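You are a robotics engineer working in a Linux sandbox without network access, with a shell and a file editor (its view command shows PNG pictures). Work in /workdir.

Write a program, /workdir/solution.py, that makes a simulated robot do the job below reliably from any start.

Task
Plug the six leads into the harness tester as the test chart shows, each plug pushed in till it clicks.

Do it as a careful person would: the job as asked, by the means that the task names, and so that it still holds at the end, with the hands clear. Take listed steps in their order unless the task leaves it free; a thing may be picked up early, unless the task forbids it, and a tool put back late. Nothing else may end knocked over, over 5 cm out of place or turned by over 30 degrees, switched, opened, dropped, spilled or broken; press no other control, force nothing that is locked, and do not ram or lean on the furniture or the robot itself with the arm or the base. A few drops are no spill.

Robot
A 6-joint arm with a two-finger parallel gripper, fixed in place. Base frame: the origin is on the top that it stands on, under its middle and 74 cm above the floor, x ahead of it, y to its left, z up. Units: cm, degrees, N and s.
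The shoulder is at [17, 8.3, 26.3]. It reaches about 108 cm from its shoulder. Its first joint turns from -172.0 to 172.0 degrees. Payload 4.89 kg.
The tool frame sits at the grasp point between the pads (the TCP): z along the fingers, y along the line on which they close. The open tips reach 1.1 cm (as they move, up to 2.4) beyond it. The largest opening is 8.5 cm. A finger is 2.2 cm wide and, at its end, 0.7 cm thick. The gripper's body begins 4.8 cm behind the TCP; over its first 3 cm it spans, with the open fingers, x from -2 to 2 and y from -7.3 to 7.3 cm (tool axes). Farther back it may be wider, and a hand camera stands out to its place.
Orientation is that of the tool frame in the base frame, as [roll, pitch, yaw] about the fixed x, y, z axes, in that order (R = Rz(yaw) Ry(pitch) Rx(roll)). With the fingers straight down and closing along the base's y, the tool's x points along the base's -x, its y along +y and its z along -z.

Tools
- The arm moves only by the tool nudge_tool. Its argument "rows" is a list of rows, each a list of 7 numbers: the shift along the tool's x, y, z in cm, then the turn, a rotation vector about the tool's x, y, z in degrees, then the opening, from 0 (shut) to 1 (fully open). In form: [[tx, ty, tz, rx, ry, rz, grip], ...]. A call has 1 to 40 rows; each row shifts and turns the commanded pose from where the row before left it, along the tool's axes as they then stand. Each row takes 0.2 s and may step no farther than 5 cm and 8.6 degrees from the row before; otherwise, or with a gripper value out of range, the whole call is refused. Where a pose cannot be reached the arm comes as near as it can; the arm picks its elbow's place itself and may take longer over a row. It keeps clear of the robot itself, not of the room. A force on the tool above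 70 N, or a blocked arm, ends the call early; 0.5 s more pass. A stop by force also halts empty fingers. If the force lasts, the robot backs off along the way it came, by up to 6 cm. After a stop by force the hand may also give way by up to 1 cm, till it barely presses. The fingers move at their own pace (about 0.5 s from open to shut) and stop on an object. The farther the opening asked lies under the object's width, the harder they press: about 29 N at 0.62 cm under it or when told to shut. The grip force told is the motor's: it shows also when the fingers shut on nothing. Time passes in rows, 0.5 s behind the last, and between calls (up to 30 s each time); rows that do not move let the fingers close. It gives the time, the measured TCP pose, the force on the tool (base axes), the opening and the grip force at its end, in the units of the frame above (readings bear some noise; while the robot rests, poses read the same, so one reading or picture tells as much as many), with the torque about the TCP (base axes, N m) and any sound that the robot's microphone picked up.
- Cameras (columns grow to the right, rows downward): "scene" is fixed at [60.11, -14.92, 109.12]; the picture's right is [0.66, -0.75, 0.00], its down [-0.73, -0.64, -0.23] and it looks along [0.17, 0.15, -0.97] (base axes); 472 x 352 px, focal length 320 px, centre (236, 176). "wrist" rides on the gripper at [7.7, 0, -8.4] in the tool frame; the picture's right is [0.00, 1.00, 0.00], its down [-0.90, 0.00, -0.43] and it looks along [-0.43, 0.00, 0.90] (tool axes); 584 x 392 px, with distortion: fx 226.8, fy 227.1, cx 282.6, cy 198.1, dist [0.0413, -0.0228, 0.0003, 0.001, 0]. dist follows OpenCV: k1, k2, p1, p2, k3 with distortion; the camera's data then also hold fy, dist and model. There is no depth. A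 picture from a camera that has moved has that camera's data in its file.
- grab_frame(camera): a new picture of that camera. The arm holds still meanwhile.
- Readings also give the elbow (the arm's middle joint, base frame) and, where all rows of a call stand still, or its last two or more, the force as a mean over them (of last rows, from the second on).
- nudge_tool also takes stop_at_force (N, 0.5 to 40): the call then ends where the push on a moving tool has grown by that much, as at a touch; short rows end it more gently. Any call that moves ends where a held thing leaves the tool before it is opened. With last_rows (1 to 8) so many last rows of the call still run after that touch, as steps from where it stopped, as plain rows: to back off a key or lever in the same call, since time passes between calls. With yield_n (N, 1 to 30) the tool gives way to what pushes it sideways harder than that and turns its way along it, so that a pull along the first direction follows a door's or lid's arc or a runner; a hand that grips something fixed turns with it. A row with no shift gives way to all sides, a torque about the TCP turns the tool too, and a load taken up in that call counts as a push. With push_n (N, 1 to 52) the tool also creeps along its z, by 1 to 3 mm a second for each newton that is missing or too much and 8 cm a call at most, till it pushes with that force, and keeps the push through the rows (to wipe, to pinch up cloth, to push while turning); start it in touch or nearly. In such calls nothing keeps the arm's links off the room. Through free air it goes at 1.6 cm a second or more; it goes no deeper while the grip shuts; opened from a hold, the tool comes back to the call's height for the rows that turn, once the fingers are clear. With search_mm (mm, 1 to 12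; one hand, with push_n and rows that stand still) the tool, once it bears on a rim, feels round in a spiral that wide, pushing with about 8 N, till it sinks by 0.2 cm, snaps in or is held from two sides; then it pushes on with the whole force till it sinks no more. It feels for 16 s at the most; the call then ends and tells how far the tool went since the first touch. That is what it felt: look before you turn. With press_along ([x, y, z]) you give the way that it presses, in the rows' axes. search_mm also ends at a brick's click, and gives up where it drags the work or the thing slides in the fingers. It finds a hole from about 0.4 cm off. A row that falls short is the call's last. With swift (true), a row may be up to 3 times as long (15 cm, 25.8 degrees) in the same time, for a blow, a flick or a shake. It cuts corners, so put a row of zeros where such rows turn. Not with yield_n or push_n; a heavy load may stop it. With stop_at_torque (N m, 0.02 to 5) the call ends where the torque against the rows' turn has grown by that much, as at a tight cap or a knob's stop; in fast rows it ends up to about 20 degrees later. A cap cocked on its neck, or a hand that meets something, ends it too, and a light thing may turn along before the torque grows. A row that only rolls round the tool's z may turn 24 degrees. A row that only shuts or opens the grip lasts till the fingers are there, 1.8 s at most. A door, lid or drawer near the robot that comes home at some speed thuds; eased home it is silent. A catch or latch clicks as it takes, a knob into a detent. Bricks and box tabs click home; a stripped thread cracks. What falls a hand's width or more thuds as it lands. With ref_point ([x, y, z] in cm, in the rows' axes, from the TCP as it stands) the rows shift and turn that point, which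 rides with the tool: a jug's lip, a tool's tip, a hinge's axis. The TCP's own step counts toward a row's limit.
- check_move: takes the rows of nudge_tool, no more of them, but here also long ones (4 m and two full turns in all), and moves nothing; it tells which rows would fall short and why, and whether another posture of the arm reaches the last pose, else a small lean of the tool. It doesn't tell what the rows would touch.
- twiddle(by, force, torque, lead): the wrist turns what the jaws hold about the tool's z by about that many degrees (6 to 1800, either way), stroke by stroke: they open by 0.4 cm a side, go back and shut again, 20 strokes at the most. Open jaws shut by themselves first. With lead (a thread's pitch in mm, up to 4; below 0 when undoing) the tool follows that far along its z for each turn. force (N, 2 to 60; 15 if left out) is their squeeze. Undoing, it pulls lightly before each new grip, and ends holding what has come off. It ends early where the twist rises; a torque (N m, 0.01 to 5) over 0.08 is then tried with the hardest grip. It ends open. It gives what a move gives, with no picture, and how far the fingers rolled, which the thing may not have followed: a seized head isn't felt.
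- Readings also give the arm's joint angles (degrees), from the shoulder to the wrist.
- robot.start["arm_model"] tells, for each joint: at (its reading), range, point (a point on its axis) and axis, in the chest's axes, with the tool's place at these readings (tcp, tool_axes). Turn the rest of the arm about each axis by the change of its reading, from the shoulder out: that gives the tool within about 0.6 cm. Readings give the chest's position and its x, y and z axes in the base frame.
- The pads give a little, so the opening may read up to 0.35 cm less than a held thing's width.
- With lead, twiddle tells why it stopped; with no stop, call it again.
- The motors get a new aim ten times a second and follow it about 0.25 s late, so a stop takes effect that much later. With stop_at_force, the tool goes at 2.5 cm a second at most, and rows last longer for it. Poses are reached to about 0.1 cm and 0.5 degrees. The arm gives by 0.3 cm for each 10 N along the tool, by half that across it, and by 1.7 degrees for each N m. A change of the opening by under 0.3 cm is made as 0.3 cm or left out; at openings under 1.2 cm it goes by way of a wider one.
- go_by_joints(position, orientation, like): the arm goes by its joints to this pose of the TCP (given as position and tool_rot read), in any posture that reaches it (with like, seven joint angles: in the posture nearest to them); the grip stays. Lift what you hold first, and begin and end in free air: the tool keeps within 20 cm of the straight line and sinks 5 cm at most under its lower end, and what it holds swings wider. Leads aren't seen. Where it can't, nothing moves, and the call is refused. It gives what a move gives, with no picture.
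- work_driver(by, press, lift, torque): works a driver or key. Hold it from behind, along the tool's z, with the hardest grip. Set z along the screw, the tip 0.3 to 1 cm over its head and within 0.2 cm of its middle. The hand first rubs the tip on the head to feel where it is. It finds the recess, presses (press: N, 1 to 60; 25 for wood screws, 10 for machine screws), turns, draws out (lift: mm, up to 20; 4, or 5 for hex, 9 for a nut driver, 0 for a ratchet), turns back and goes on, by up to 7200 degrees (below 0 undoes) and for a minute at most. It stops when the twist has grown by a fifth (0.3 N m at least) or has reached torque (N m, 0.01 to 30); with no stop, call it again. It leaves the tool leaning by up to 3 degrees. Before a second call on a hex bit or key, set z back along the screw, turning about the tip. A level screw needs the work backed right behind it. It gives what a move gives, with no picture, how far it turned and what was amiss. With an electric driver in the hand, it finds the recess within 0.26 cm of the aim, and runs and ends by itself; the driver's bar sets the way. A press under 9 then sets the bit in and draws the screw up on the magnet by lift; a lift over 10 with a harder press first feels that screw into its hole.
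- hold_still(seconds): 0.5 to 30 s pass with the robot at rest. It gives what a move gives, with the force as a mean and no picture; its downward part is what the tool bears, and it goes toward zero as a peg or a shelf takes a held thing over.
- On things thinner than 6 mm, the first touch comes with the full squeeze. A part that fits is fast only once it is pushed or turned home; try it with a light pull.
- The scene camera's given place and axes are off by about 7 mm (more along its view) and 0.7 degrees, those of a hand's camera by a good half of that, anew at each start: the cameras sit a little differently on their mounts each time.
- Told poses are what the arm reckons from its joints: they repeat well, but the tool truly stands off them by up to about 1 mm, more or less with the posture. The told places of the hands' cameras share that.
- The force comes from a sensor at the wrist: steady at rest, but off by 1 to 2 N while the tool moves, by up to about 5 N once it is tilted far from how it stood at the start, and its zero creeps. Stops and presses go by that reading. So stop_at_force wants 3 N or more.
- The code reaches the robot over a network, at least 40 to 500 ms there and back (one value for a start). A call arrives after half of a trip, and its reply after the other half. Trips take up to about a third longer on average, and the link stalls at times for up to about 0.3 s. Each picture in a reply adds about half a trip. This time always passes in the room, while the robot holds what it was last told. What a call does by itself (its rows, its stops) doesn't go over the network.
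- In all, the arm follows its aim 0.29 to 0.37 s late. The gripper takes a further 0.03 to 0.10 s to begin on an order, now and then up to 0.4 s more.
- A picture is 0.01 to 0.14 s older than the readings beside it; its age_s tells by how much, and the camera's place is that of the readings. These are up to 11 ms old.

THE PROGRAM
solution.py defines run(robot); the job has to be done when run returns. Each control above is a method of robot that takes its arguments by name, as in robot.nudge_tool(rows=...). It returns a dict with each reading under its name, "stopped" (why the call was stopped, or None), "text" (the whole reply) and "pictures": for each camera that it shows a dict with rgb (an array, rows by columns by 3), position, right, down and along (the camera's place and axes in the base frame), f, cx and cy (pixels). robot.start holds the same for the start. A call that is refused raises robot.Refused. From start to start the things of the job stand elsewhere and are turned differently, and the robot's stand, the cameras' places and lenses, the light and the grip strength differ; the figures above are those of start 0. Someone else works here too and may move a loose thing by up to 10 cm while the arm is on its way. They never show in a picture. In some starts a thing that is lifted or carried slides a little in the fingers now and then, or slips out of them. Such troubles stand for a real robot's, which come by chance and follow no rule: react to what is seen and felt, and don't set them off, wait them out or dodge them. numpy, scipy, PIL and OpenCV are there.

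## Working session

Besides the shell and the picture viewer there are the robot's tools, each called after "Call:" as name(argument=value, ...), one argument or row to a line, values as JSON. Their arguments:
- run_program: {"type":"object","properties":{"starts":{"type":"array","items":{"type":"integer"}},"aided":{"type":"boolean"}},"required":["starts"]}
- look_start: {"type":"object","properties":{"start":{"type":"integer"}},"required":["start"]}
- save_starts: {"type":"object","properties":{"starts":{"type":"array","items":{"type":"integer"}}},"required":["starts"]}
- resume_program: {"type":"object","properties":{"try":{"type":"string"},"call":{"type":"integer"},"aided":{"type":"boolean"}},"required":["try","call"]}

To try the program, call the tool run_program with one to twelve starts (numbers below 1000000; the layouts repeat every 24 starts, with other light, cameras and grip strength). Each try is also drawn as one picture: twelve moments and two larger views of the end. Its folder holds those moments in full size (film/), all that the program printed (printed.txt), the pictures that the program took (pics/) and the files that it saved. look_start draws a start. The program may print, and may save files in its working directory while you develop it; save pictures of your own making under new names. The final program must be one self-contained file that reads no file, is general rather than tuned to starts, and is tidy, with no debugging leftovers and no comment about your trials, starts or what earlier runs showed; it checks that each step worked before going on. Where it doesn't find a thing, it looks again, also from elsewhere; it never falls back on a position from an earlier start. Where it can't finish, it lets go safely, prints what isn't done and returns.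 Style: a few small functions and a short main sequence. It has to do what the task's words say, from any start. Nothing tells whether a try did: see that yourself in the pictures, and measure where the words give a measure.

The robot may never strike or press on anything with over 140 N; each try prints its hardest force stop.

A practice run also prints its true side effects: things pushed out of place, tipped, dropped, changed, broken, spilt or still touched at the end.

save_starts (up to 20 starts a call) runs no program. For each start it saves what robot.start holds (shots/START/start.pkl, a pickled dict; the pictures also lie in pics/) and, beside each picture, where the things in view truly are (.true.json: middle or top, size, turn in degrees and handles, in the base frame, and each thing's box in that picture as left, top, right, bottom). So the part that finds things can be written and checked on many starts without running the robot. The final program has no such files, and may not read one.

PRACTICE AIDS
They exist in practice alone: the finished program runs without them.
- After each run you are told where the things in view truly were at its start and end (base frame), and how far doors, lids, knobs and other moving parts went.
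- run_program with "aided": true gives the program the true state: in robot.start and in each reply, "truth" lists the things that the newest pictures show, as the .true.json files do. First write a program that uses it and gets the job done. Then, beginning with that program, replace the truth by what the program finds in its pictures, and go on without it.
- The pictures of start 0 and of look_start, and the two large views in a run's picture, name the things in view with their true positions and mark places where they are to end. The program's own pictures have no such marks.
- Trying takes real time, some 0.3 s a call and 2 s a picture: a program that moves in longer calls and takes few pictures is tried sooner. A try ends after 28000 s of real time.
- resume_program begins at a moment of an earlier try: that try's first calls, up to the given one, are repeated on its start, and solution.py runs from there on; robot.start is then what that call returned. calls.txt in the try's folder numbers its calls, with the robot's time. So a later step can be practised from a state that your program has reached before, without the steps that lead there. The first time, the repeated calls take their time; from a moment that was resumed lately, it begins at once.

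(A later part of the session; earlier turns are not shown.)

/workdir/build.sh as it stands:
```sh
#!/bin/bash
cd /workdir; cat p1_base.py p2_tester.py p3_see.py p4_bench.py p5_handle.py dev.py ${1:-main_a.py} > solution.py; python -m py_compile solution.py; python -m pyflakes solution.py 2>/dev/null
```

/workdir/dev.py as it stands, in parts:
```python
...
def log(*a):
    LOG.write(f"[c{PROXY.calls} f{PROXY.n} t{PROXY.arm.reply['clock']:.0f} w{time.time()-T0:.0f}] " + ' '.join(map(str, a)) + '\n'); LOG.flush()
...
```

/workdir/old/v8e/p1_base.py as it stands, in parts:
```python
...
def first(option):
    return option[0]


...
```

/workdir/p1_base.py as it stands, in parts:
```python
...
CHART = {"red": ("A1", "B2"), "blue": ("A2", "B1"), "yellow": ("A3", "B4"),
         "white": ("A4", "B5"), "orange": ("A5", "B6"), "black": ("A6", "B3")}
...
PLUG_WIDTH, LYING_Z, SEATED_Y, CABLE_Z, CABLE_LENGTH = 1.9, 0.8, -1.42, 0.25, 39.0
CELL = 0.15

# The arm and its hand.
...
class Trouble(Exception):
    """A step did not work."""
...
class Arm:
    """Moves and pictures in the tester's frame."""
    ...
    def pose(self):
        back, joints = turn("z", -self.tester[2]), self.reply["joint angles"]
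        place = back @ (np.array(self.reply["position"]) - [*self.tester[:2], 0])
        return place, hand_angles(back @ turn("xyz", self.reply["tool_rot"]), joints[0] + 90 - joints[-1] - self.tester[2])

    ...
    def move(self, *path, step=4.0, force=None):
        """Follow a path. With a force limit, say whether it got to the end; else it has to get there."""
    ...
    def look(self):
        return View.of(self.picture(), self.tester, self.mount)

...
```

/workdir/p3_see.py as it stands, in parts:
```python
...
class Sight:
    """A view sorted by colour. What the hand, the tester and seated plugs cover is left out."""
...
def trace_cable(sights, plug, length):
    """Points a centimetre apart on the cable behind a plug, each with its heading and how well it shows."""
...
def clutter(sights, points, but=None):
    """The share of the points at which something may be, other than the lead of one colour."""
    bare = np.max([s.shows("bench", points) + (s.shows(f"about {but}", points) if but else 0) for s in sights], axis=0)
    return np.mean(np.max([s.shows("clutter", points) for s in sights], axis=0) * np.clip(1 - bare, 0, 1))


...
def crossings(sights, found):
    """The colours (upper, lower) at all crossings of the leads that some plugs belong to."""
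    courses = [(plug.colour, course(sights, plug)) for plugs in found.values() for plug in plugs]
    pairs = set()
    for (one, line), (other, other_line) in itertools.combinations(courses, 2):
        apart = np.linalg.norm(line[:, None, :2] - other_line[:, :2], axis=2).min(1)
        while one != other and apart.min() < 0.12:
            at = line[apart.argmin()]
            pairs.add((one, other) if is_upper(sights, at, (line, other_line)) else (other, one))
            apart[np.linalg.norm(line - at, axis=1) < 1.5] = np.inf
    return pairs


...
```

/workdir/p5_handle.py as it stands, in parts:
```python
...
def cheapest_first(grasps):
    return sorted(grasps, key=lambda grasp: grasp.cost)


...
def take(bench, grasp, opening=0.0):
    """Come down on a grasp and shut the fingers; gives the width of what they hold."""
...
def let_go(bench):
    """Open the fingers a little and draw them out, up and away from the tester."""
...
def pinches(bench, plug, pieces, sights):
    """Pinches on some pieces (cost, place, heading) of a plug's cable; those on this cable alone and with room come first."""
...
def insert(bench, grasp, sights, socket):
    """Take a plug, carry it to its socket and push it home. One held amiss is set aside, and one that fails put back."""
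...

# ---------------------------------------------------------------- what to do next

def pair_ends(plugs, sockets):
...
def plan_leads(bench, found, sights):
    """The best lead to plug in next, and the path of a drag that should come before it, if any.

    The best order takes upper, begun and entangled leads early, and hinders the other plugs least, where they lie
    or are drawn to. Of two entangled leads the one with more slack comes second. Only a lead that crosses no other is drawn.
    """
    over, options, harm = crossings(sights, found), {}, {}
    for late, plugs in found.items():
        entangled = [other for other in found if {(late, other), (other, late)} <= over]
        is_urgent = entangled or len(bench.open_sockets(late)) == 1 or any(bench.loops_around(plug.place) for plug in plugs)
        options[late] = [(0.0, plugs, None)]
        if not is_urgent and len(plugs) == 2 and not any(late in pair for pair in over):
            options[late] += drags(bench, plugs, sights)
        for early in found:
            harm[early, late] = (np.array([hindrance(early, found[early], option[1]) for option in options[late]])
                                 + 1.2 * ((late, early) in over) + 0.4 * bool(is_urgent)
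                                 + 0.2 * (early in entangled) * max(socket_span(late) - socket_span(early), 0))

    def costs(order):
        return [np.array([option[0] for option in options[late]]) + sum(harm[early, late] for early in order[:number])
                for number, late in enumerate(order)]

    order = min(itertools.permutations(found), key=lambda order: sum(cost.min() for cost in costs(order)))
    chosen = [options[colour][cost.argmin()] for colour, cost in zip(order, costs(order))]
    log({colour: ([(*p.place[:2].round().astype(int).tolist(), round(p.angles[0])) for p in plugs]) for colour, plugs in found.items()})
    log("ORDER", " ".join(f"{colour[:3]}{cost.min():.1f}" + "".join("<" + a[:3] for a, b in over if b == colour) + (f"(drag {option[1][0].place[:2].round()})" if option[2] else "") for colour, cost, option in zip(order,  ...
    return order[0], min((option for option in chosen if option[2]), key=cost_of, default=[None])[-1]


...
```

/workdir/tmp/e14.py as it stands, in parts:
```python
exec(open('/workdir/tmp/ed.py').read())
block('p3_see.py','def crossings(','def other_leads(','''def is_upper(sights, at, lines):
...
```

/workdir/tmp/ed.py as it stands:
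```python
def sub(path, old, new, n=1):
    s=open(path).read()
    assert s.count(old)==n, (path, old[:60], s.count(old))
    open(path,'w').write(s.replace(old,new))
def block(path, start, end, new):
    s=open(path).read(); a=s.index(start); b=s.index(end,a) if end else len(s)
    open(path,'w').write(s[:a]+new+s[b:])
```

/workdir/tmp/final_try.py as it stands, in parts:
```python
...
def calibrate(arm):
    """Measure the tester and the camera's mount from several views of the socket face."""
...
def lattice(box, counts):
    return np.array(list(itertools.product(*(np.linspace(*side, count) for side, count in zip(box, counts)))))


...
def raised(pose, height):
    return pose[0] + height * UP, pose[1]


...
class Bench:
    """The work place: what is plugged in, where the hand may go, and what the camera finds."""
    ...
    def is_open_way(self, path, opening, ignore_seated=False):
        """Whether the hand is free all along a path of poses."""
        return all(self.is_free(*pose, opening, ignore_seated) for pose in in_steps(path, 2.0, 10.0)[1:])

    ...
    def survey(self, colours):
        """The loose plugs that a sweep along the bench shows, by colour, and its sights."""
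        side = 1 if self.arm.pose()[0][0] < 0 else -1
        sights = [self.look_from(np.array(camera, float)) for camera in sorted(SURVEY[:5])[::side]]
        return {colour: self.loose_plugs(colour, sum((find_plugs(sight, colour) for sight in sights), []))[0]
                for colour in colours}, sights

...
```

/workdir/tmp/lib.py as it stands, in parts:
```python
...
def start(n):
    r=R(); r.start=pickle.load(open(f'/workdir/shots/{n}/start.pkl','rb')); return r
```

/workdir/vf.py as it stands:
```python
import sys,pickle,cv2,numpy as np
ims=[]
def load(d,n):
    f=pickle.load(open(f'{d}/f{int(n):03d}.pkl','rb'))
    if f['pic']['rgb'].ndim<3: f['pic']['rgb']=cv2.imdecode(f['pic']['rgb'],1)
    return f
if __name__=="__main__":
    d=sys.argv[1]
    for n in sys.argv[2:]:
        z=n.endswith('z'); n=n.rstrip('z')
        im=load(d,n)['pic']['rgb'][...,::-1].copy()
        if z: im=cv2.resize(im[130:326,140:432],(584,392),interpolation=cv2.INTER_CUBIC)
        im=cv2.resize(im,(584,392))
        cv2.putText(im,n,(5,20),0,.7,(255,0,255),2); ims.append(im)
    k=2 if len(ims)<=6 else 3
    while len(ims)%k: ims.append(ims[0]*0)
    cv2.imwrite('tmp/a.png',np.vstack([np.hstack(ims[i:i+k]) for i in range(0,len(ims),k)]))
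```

View /workdir/tmp/a.png

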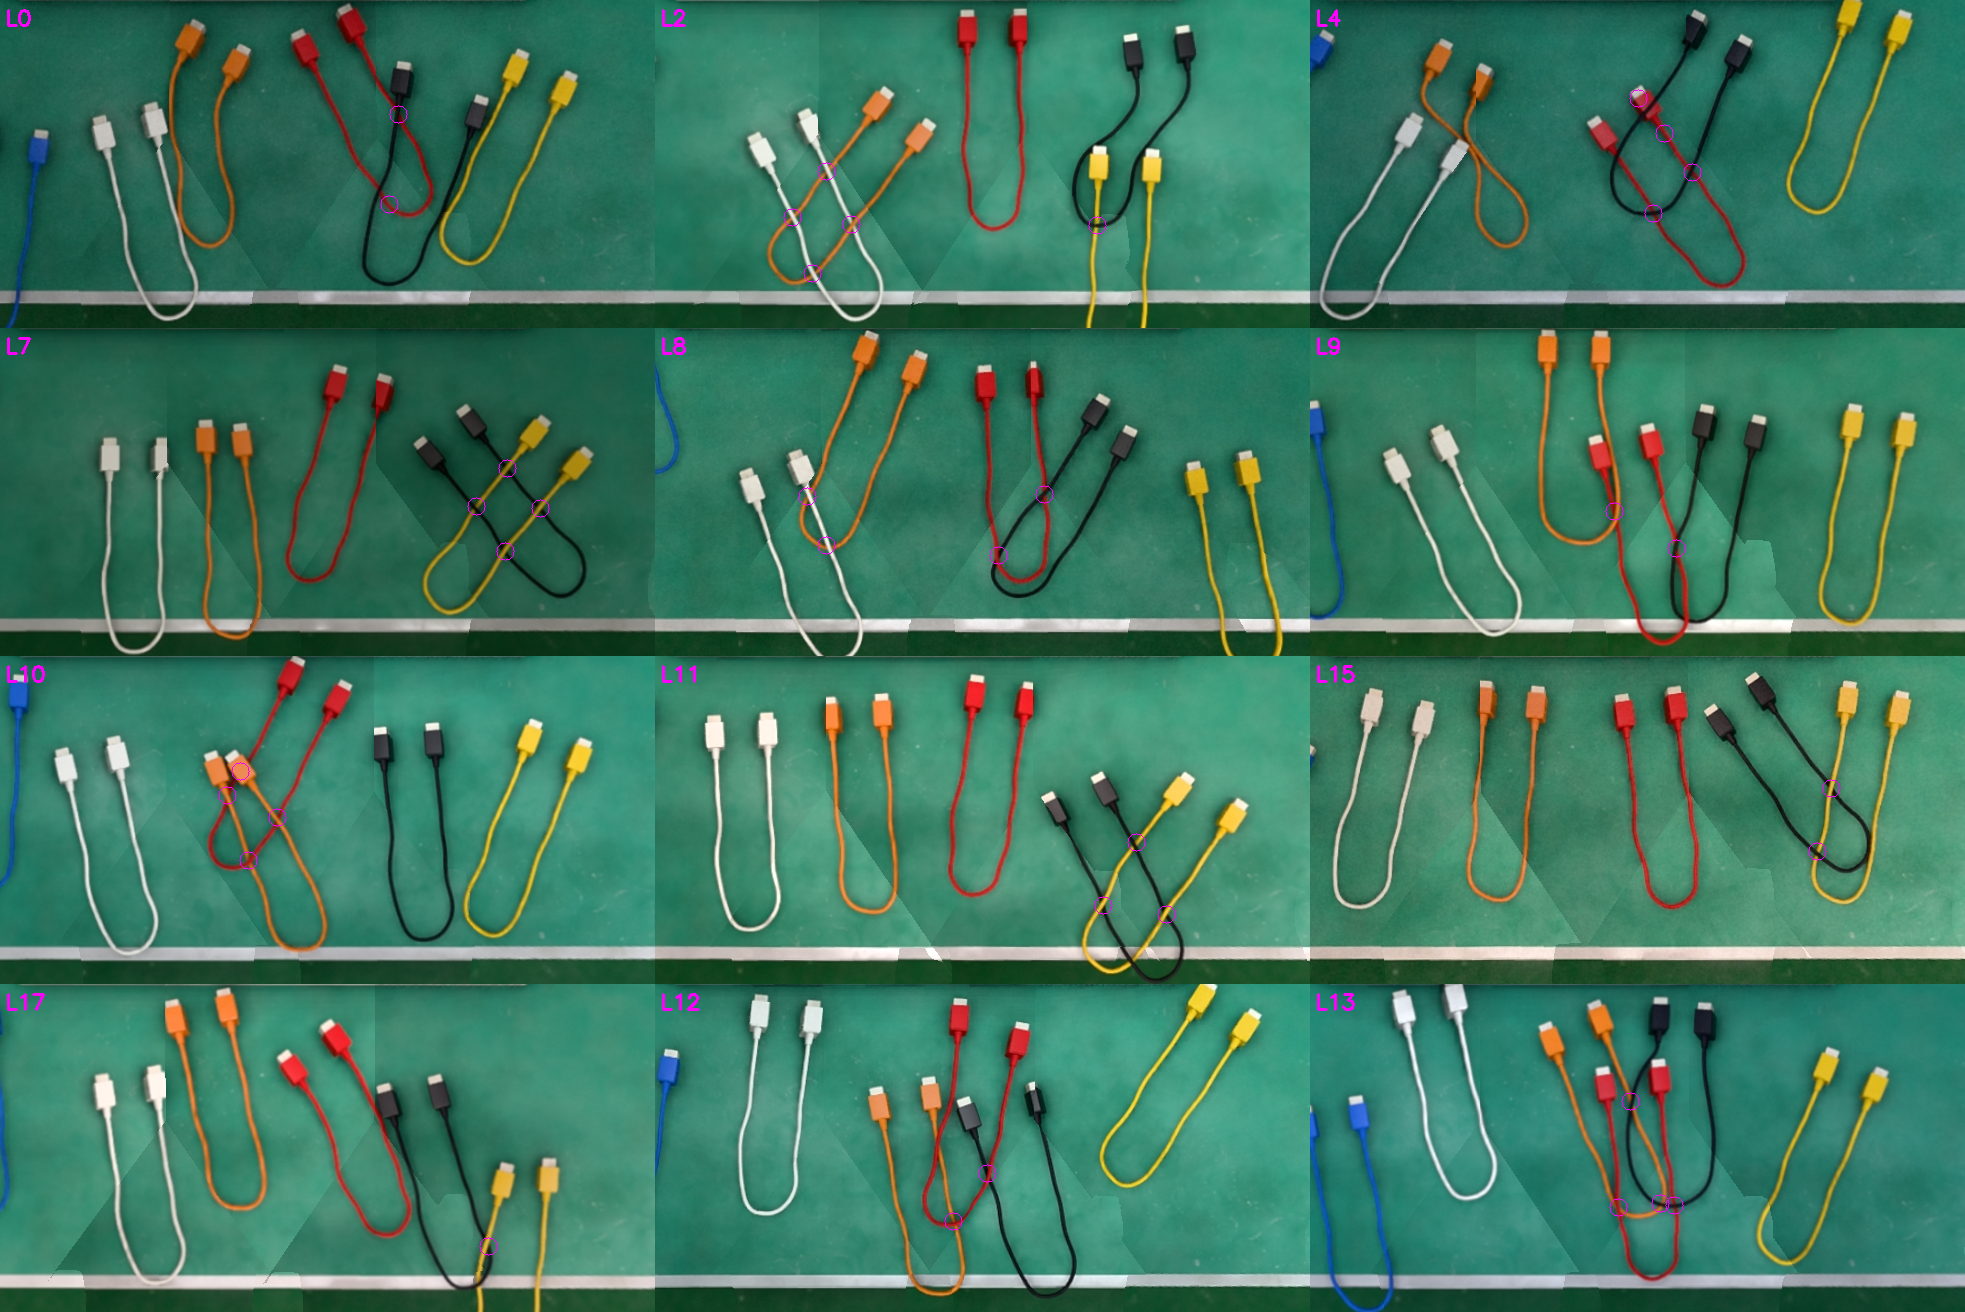

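```bash
cd /workdir && for k in 2 7 8 10 11 15; do echo L$k; cut -c1-170 runs/052_start$k/log.txt | head -3; done; ls runs/052_start8; python - <<'EOF'
import sys; sys.path.insert(0,'/workdir')
from vf import load
import cv2, numpy as np
rows=[]
for k in (2,7,8,11):
    d=f'/workdir/runs/052_start{k}'
    import glob
    n=int(open(d+'/log.txt').readline().split()[1][1:])
    ims=[load(d,str(i))['pic']['rgb'] for i in (n+1,n+3,n+5,n+6)]
    rows.append(np.hstack([cv2.resize(i,(472,352)) for i in ims]))
cv2.imwrite('/workdir/tmp/a.png',np.vstack(rows)[...,::-1])
EOF
```

```text
L2
[c31 f12 t45 w44] {('black', 'yellow'), ('white', 'orange'), ('orange', 'white')} ['white', 'orange']
[c31 f12 t45 w48] white [ -5.2 -31.9   2.5] [13.  0.  5.] 0.1683250483205147
[c35 f12 t62 w52] 0.36
L7
[c31 f12 t47 w46] {('black', 'yellow'), ('yellow', 'black')} ['yellow', 'black']
[c31 f12 t47 w52] yellow [ 16.9 -28.4   2.5] [19.  0.  5.] 0.24369584852061213
[c35 f12 t64 w56] 0.32
L8
[c31 f12 t34 w39] {('white', 'orange'), ('red', 'black'), ('black', 'red')} ['red', 'black']
[c31 f12 t34 w44] red [ 13.2 -21.7   2.5] [1. 0. 5.] 0.2604073088121361
[c35 f12 t49 w48] 0.36
L10
[c31 f12 t38 w41] {('red', 'orange'), ('orange', 'red')} ['red', 'orange']
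[c31 f12 t38 w46] red [ -6.5 -19.3   2.5] [-26.   0.   5.] 0.14390115330300354
[c35 f12 t56 w50] 0.36
L11
[c31 f12 t41 w49] {('black', 'yellow'), ('yellow', 'black')} ['yellow', 'black']
[c31 f12 t41 w52] yellow [ 17.4 -31.5   2.5] [7. 0. 5.] 0.4540408942308326
[c35 f12 t57 w56] 0.37
L15
[c31 f12 t50 w50] {('black', 'yellow'), ('yellow', 'black')} ['yellow', 'black']
[c31 f12 t50 w52] yellow [ 29.6 -26.5   2.7] [-61.   0.  25.] 0.29350585654798794
[c35 f12 t67 w55] 0.3
calib.pkl
calls.txt
f001.pkl
f002.pkl
f003.pkl
f004.pkl
f005.pkl
f006.pkl
f007.pkl
f008.pkl
f009.pkl
f010.pkl
f011.pkl
f012.pkl
f013.pkl
f014.pkl
f015.pkl
f016.pkl
f017.pkl
f018.pkl
f019.pkl
f020.pkl
f021.pkl
f022.pkl
f023.pkl
film
film.png
log.txt
pics
printed.txt
solution.py
```

View /workdir/tmp/a.png

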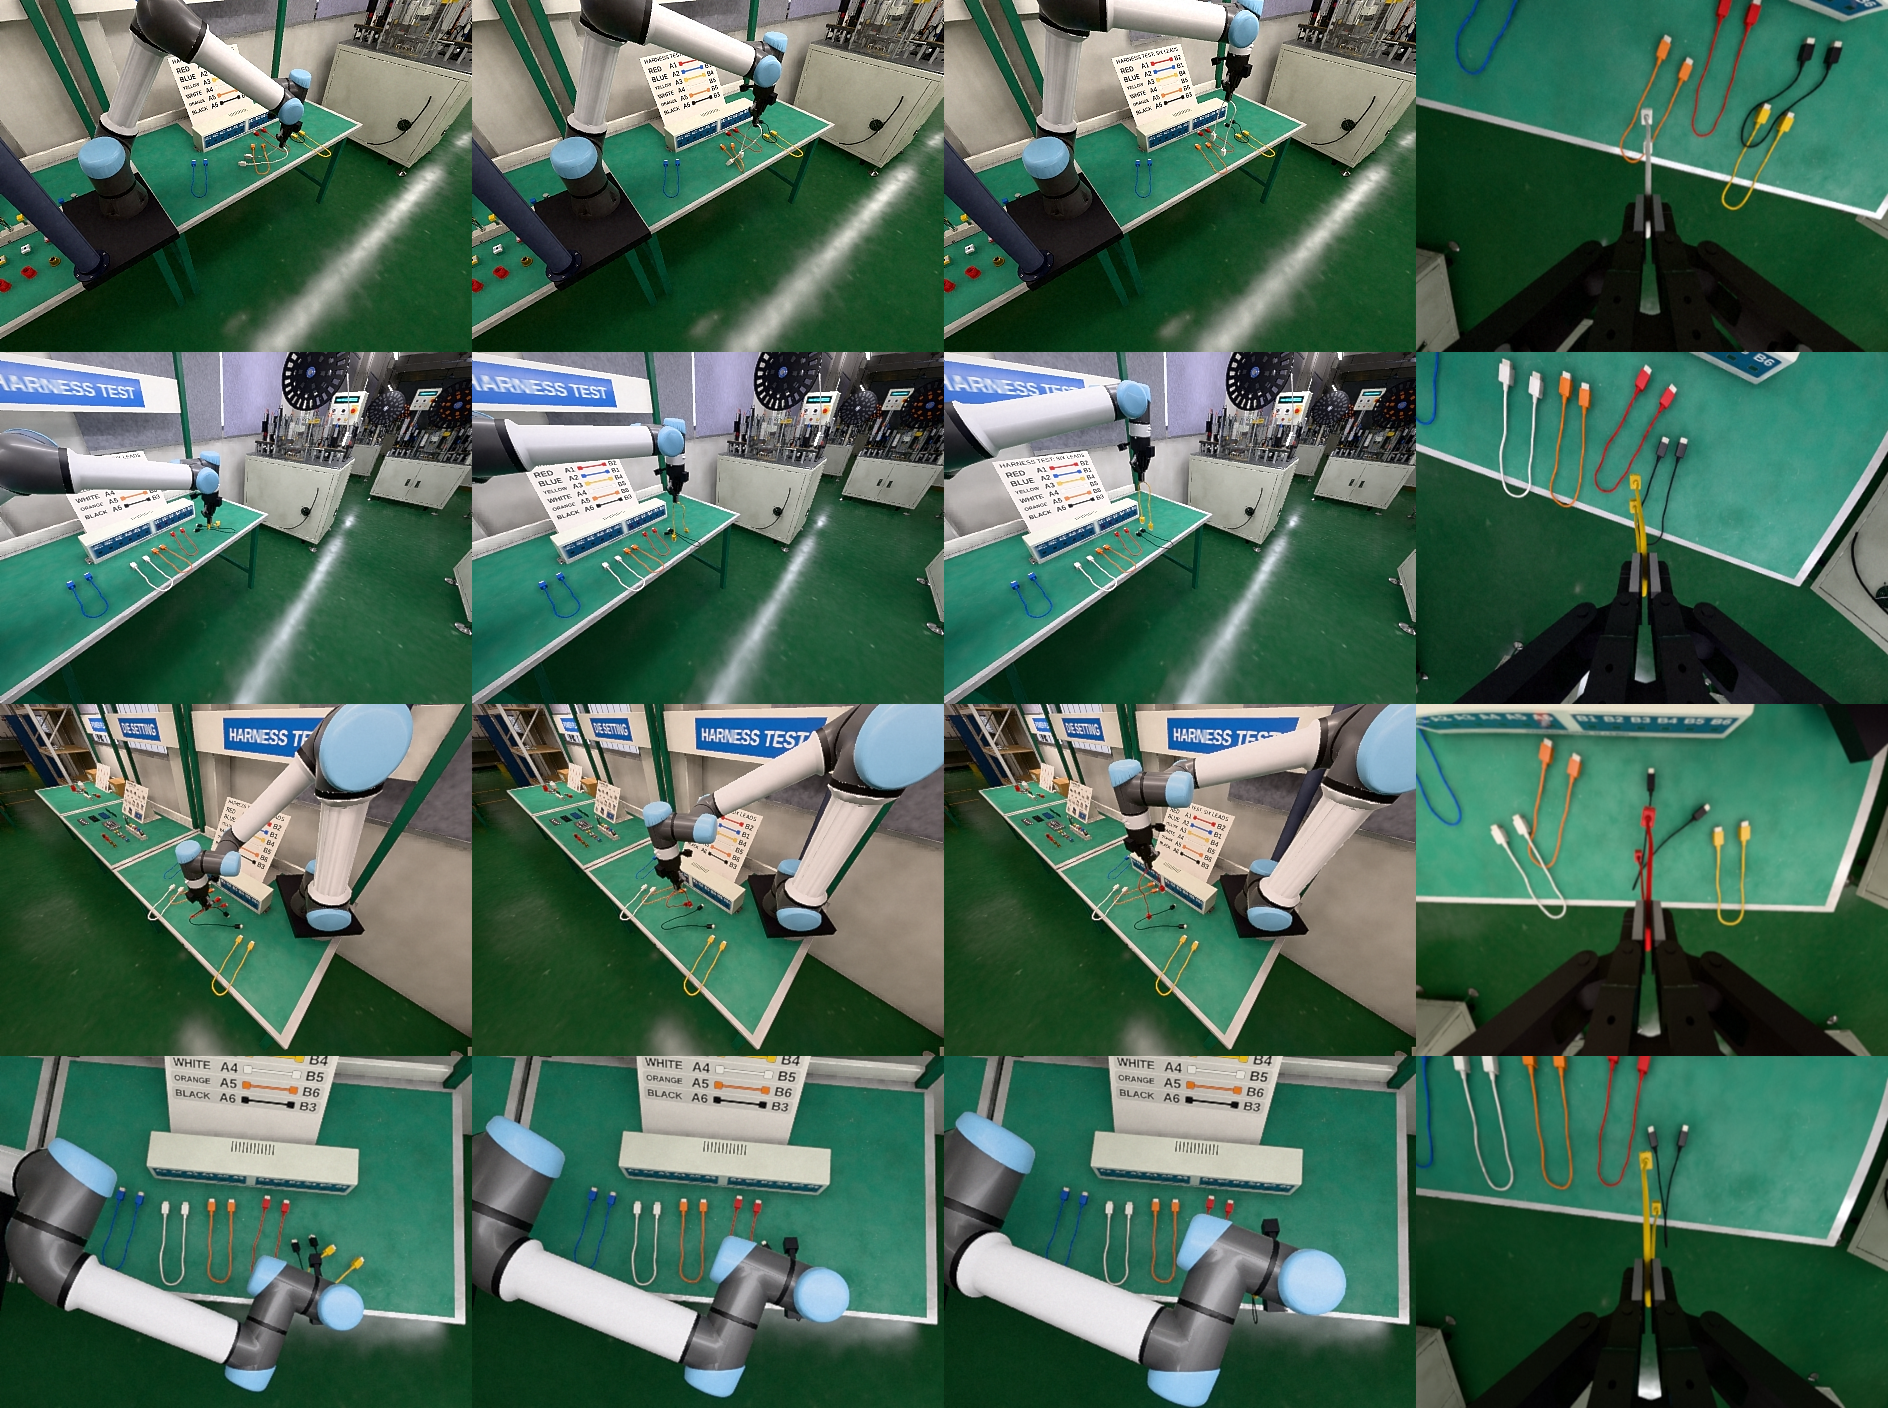

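```bash
cd /workdir && mkdir -p old/v8f && cp p*.py main_a.py old/v8f/ && python - <<'EOF'
exec(open('/workdir/tmp/ed.py').read())
sub('p5_handle.py','''# ---------------------------------------------------------------- what to do next
''','''# ---------------------------------------------------------------- parting leads that cross

def bend_pinches(bench, found, sights):
    """Pinches near the bends of the leads that cross others; those of upper leads come first."""
    over, options = crossings(sights, found), []
    for colour in [colour for colour in found if any(colour in pair for pair in over)]:
        burden = 0.4 * sum(lower == colour for _, lower in over)
        for plug in found[colour]:
            pieces = [(burden + 0.04 * abs(step - 19), point, heading)
                      for step, (point, heading, seen) in enumerate(trace_cable(sights, plug, 22)) if seen > 0.6 and step > 10]
            options += itertools.islice(pinches(bench, plug, pieces, sights), 1)
    log("OVER", over, [(g.plug.colour, g.place.round(), round(g.cost, 2)) for g in options])
    return cheapest_first(options)


def lanes(bench, grasp, hang, sights):
    """Paths that lay a lead, hanging so far down from its bend, with its plugs toward the tester; the freest come first."""
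    options, (start, _) = [], bench.arm.pose()
    for x, heading in itertools.product(np.arange(-36.0, 41.0), (90, -90)):
        angles = np.array([heading, 0, grasp.angles[2]])
        path = [(np.array([x, -7 - 0.9 * hang * np.cos(rise), grasp.place[2] + 0.3 + hang * np.sin(rise)]), angles)
                for rise in np.radians([70, 50, 30, 15, 0])]
        strips = [lattice(((x - half, x + half), span, (0.3, 0.3)), (31, 30, 1)) for half, span in ((6, (-18, -4)), (4.5, (-31, -4)))]
        cost = sum(clutter(some, strip, grasp.plug.colour) for some in sights for strip in strips)
        options.append((10 * cost + 0.01 * abs(x - start[0]) + 0.001 * abs(heading - grasp.angles[0]),
                        [(np.array([x, -12, start[2]]), angles)] + path))
    log("lanes", [(round(c, 2), p[0][0][0]) for c, p in sorted(options, key=cost_of)[:8]])
    return (path for _, path in sorted(options, key=cost_of) if bench.is_open_way([bench.arm.pose()] + path, 1.0))


def lift_out(bench, grasp, sights):
    """Lift a lead by its bend till it hangs clear of the others, and lay it down in a free lane."""
    arm, colour = bench.arm, grasp.plug.colour
    hang = max(LEAD_LENGTH - 5 - np.linalg.norm(grasp.place - grasp.plug.place), LEAD_LENGTH / 2)
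    tops = [(np.array([share * grasp.place[0], -18, hang + 9]), grasp.angles) for share in (1, 0.8, 0.6, 0.3, 0)]
    top = next((top for top in tops if bench.is_open_way([raised(grasp.pose, 1), top], 1.0)), None)
    if top is None or not grasp.widths[0] < take(bench, grasp) < grasp.widths[1]:
        raise Trouble(f"the {colour} lead was not gripped alone")
    log("LIFT", colour, grasp.place.round(1), grasp.angles.round(), round(grasp.cost, 2), round(hang, 1), arm.reply["grip_width"])
    path = [raised(grasp.pose, 0.3)]
    if arm.move(raised(grasp.pose, 1), top, step=0.6, force=6):
        fingers = np.zeros_like(arm.hand)
        fingers[len(fingers) // 2:] = True
        path = next(lanes(bench, grasp, hang, [sights, [Sight(arm.look(), arm.white, fingers)]]), path)
    log("lane", path[-1][0].round(1), path[-1][1], arm.reply["grip_width"])
    arm.move(*path, step=0.6, force=6)
    let_go(bench)


def part_leads(bench):
    """Lay the loose leads apart, so that none is wound round another once they are plugged in."""
    for _ in range(4):
        found, sights = bench.survey(CHART)
        grasps = bend_pinches(bench, found, sights)
        if not grasps:
            return
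        try:
            lift_out(bench, grasps[0], sights)
        except Trouble as trouble:
            log("TROUBLE", trouble)
            let_go(bench)


# ---------------------------------------------------------------- what to do next
''')
sub('p1_base.py','''CELL = 0.15
''','''LEAD_LENGTH = 51.0
CELL = 0.15
''')
sub('p3_see.py','''    pairs = set()
''','''    pairs = []
''')
sub('p3_see.py','''pairs.add((one''','''pairs.append((one''')
sub('p5_handle.py','''over, options, harm = crossings(sights, found), {}, {}''','''over, options, harm = set(crossings(sights, found)), {}, {}''')
EOF
cat > main_x.py <<'EOF'

def run(robot):
    arm = Arm(robot); calibrate(arm); bench = Bench(arm)
    part_leads(bench)
    found, sights = bench.survey(CHART)
    log("END", crossings(sights, found), {c: [(p.place.round(1), p.angles.round(), round(p.match,2)) for p in found[c]] for c in CHART})
EOF
./build.sh main_x.py
```

```text
(no output)
```

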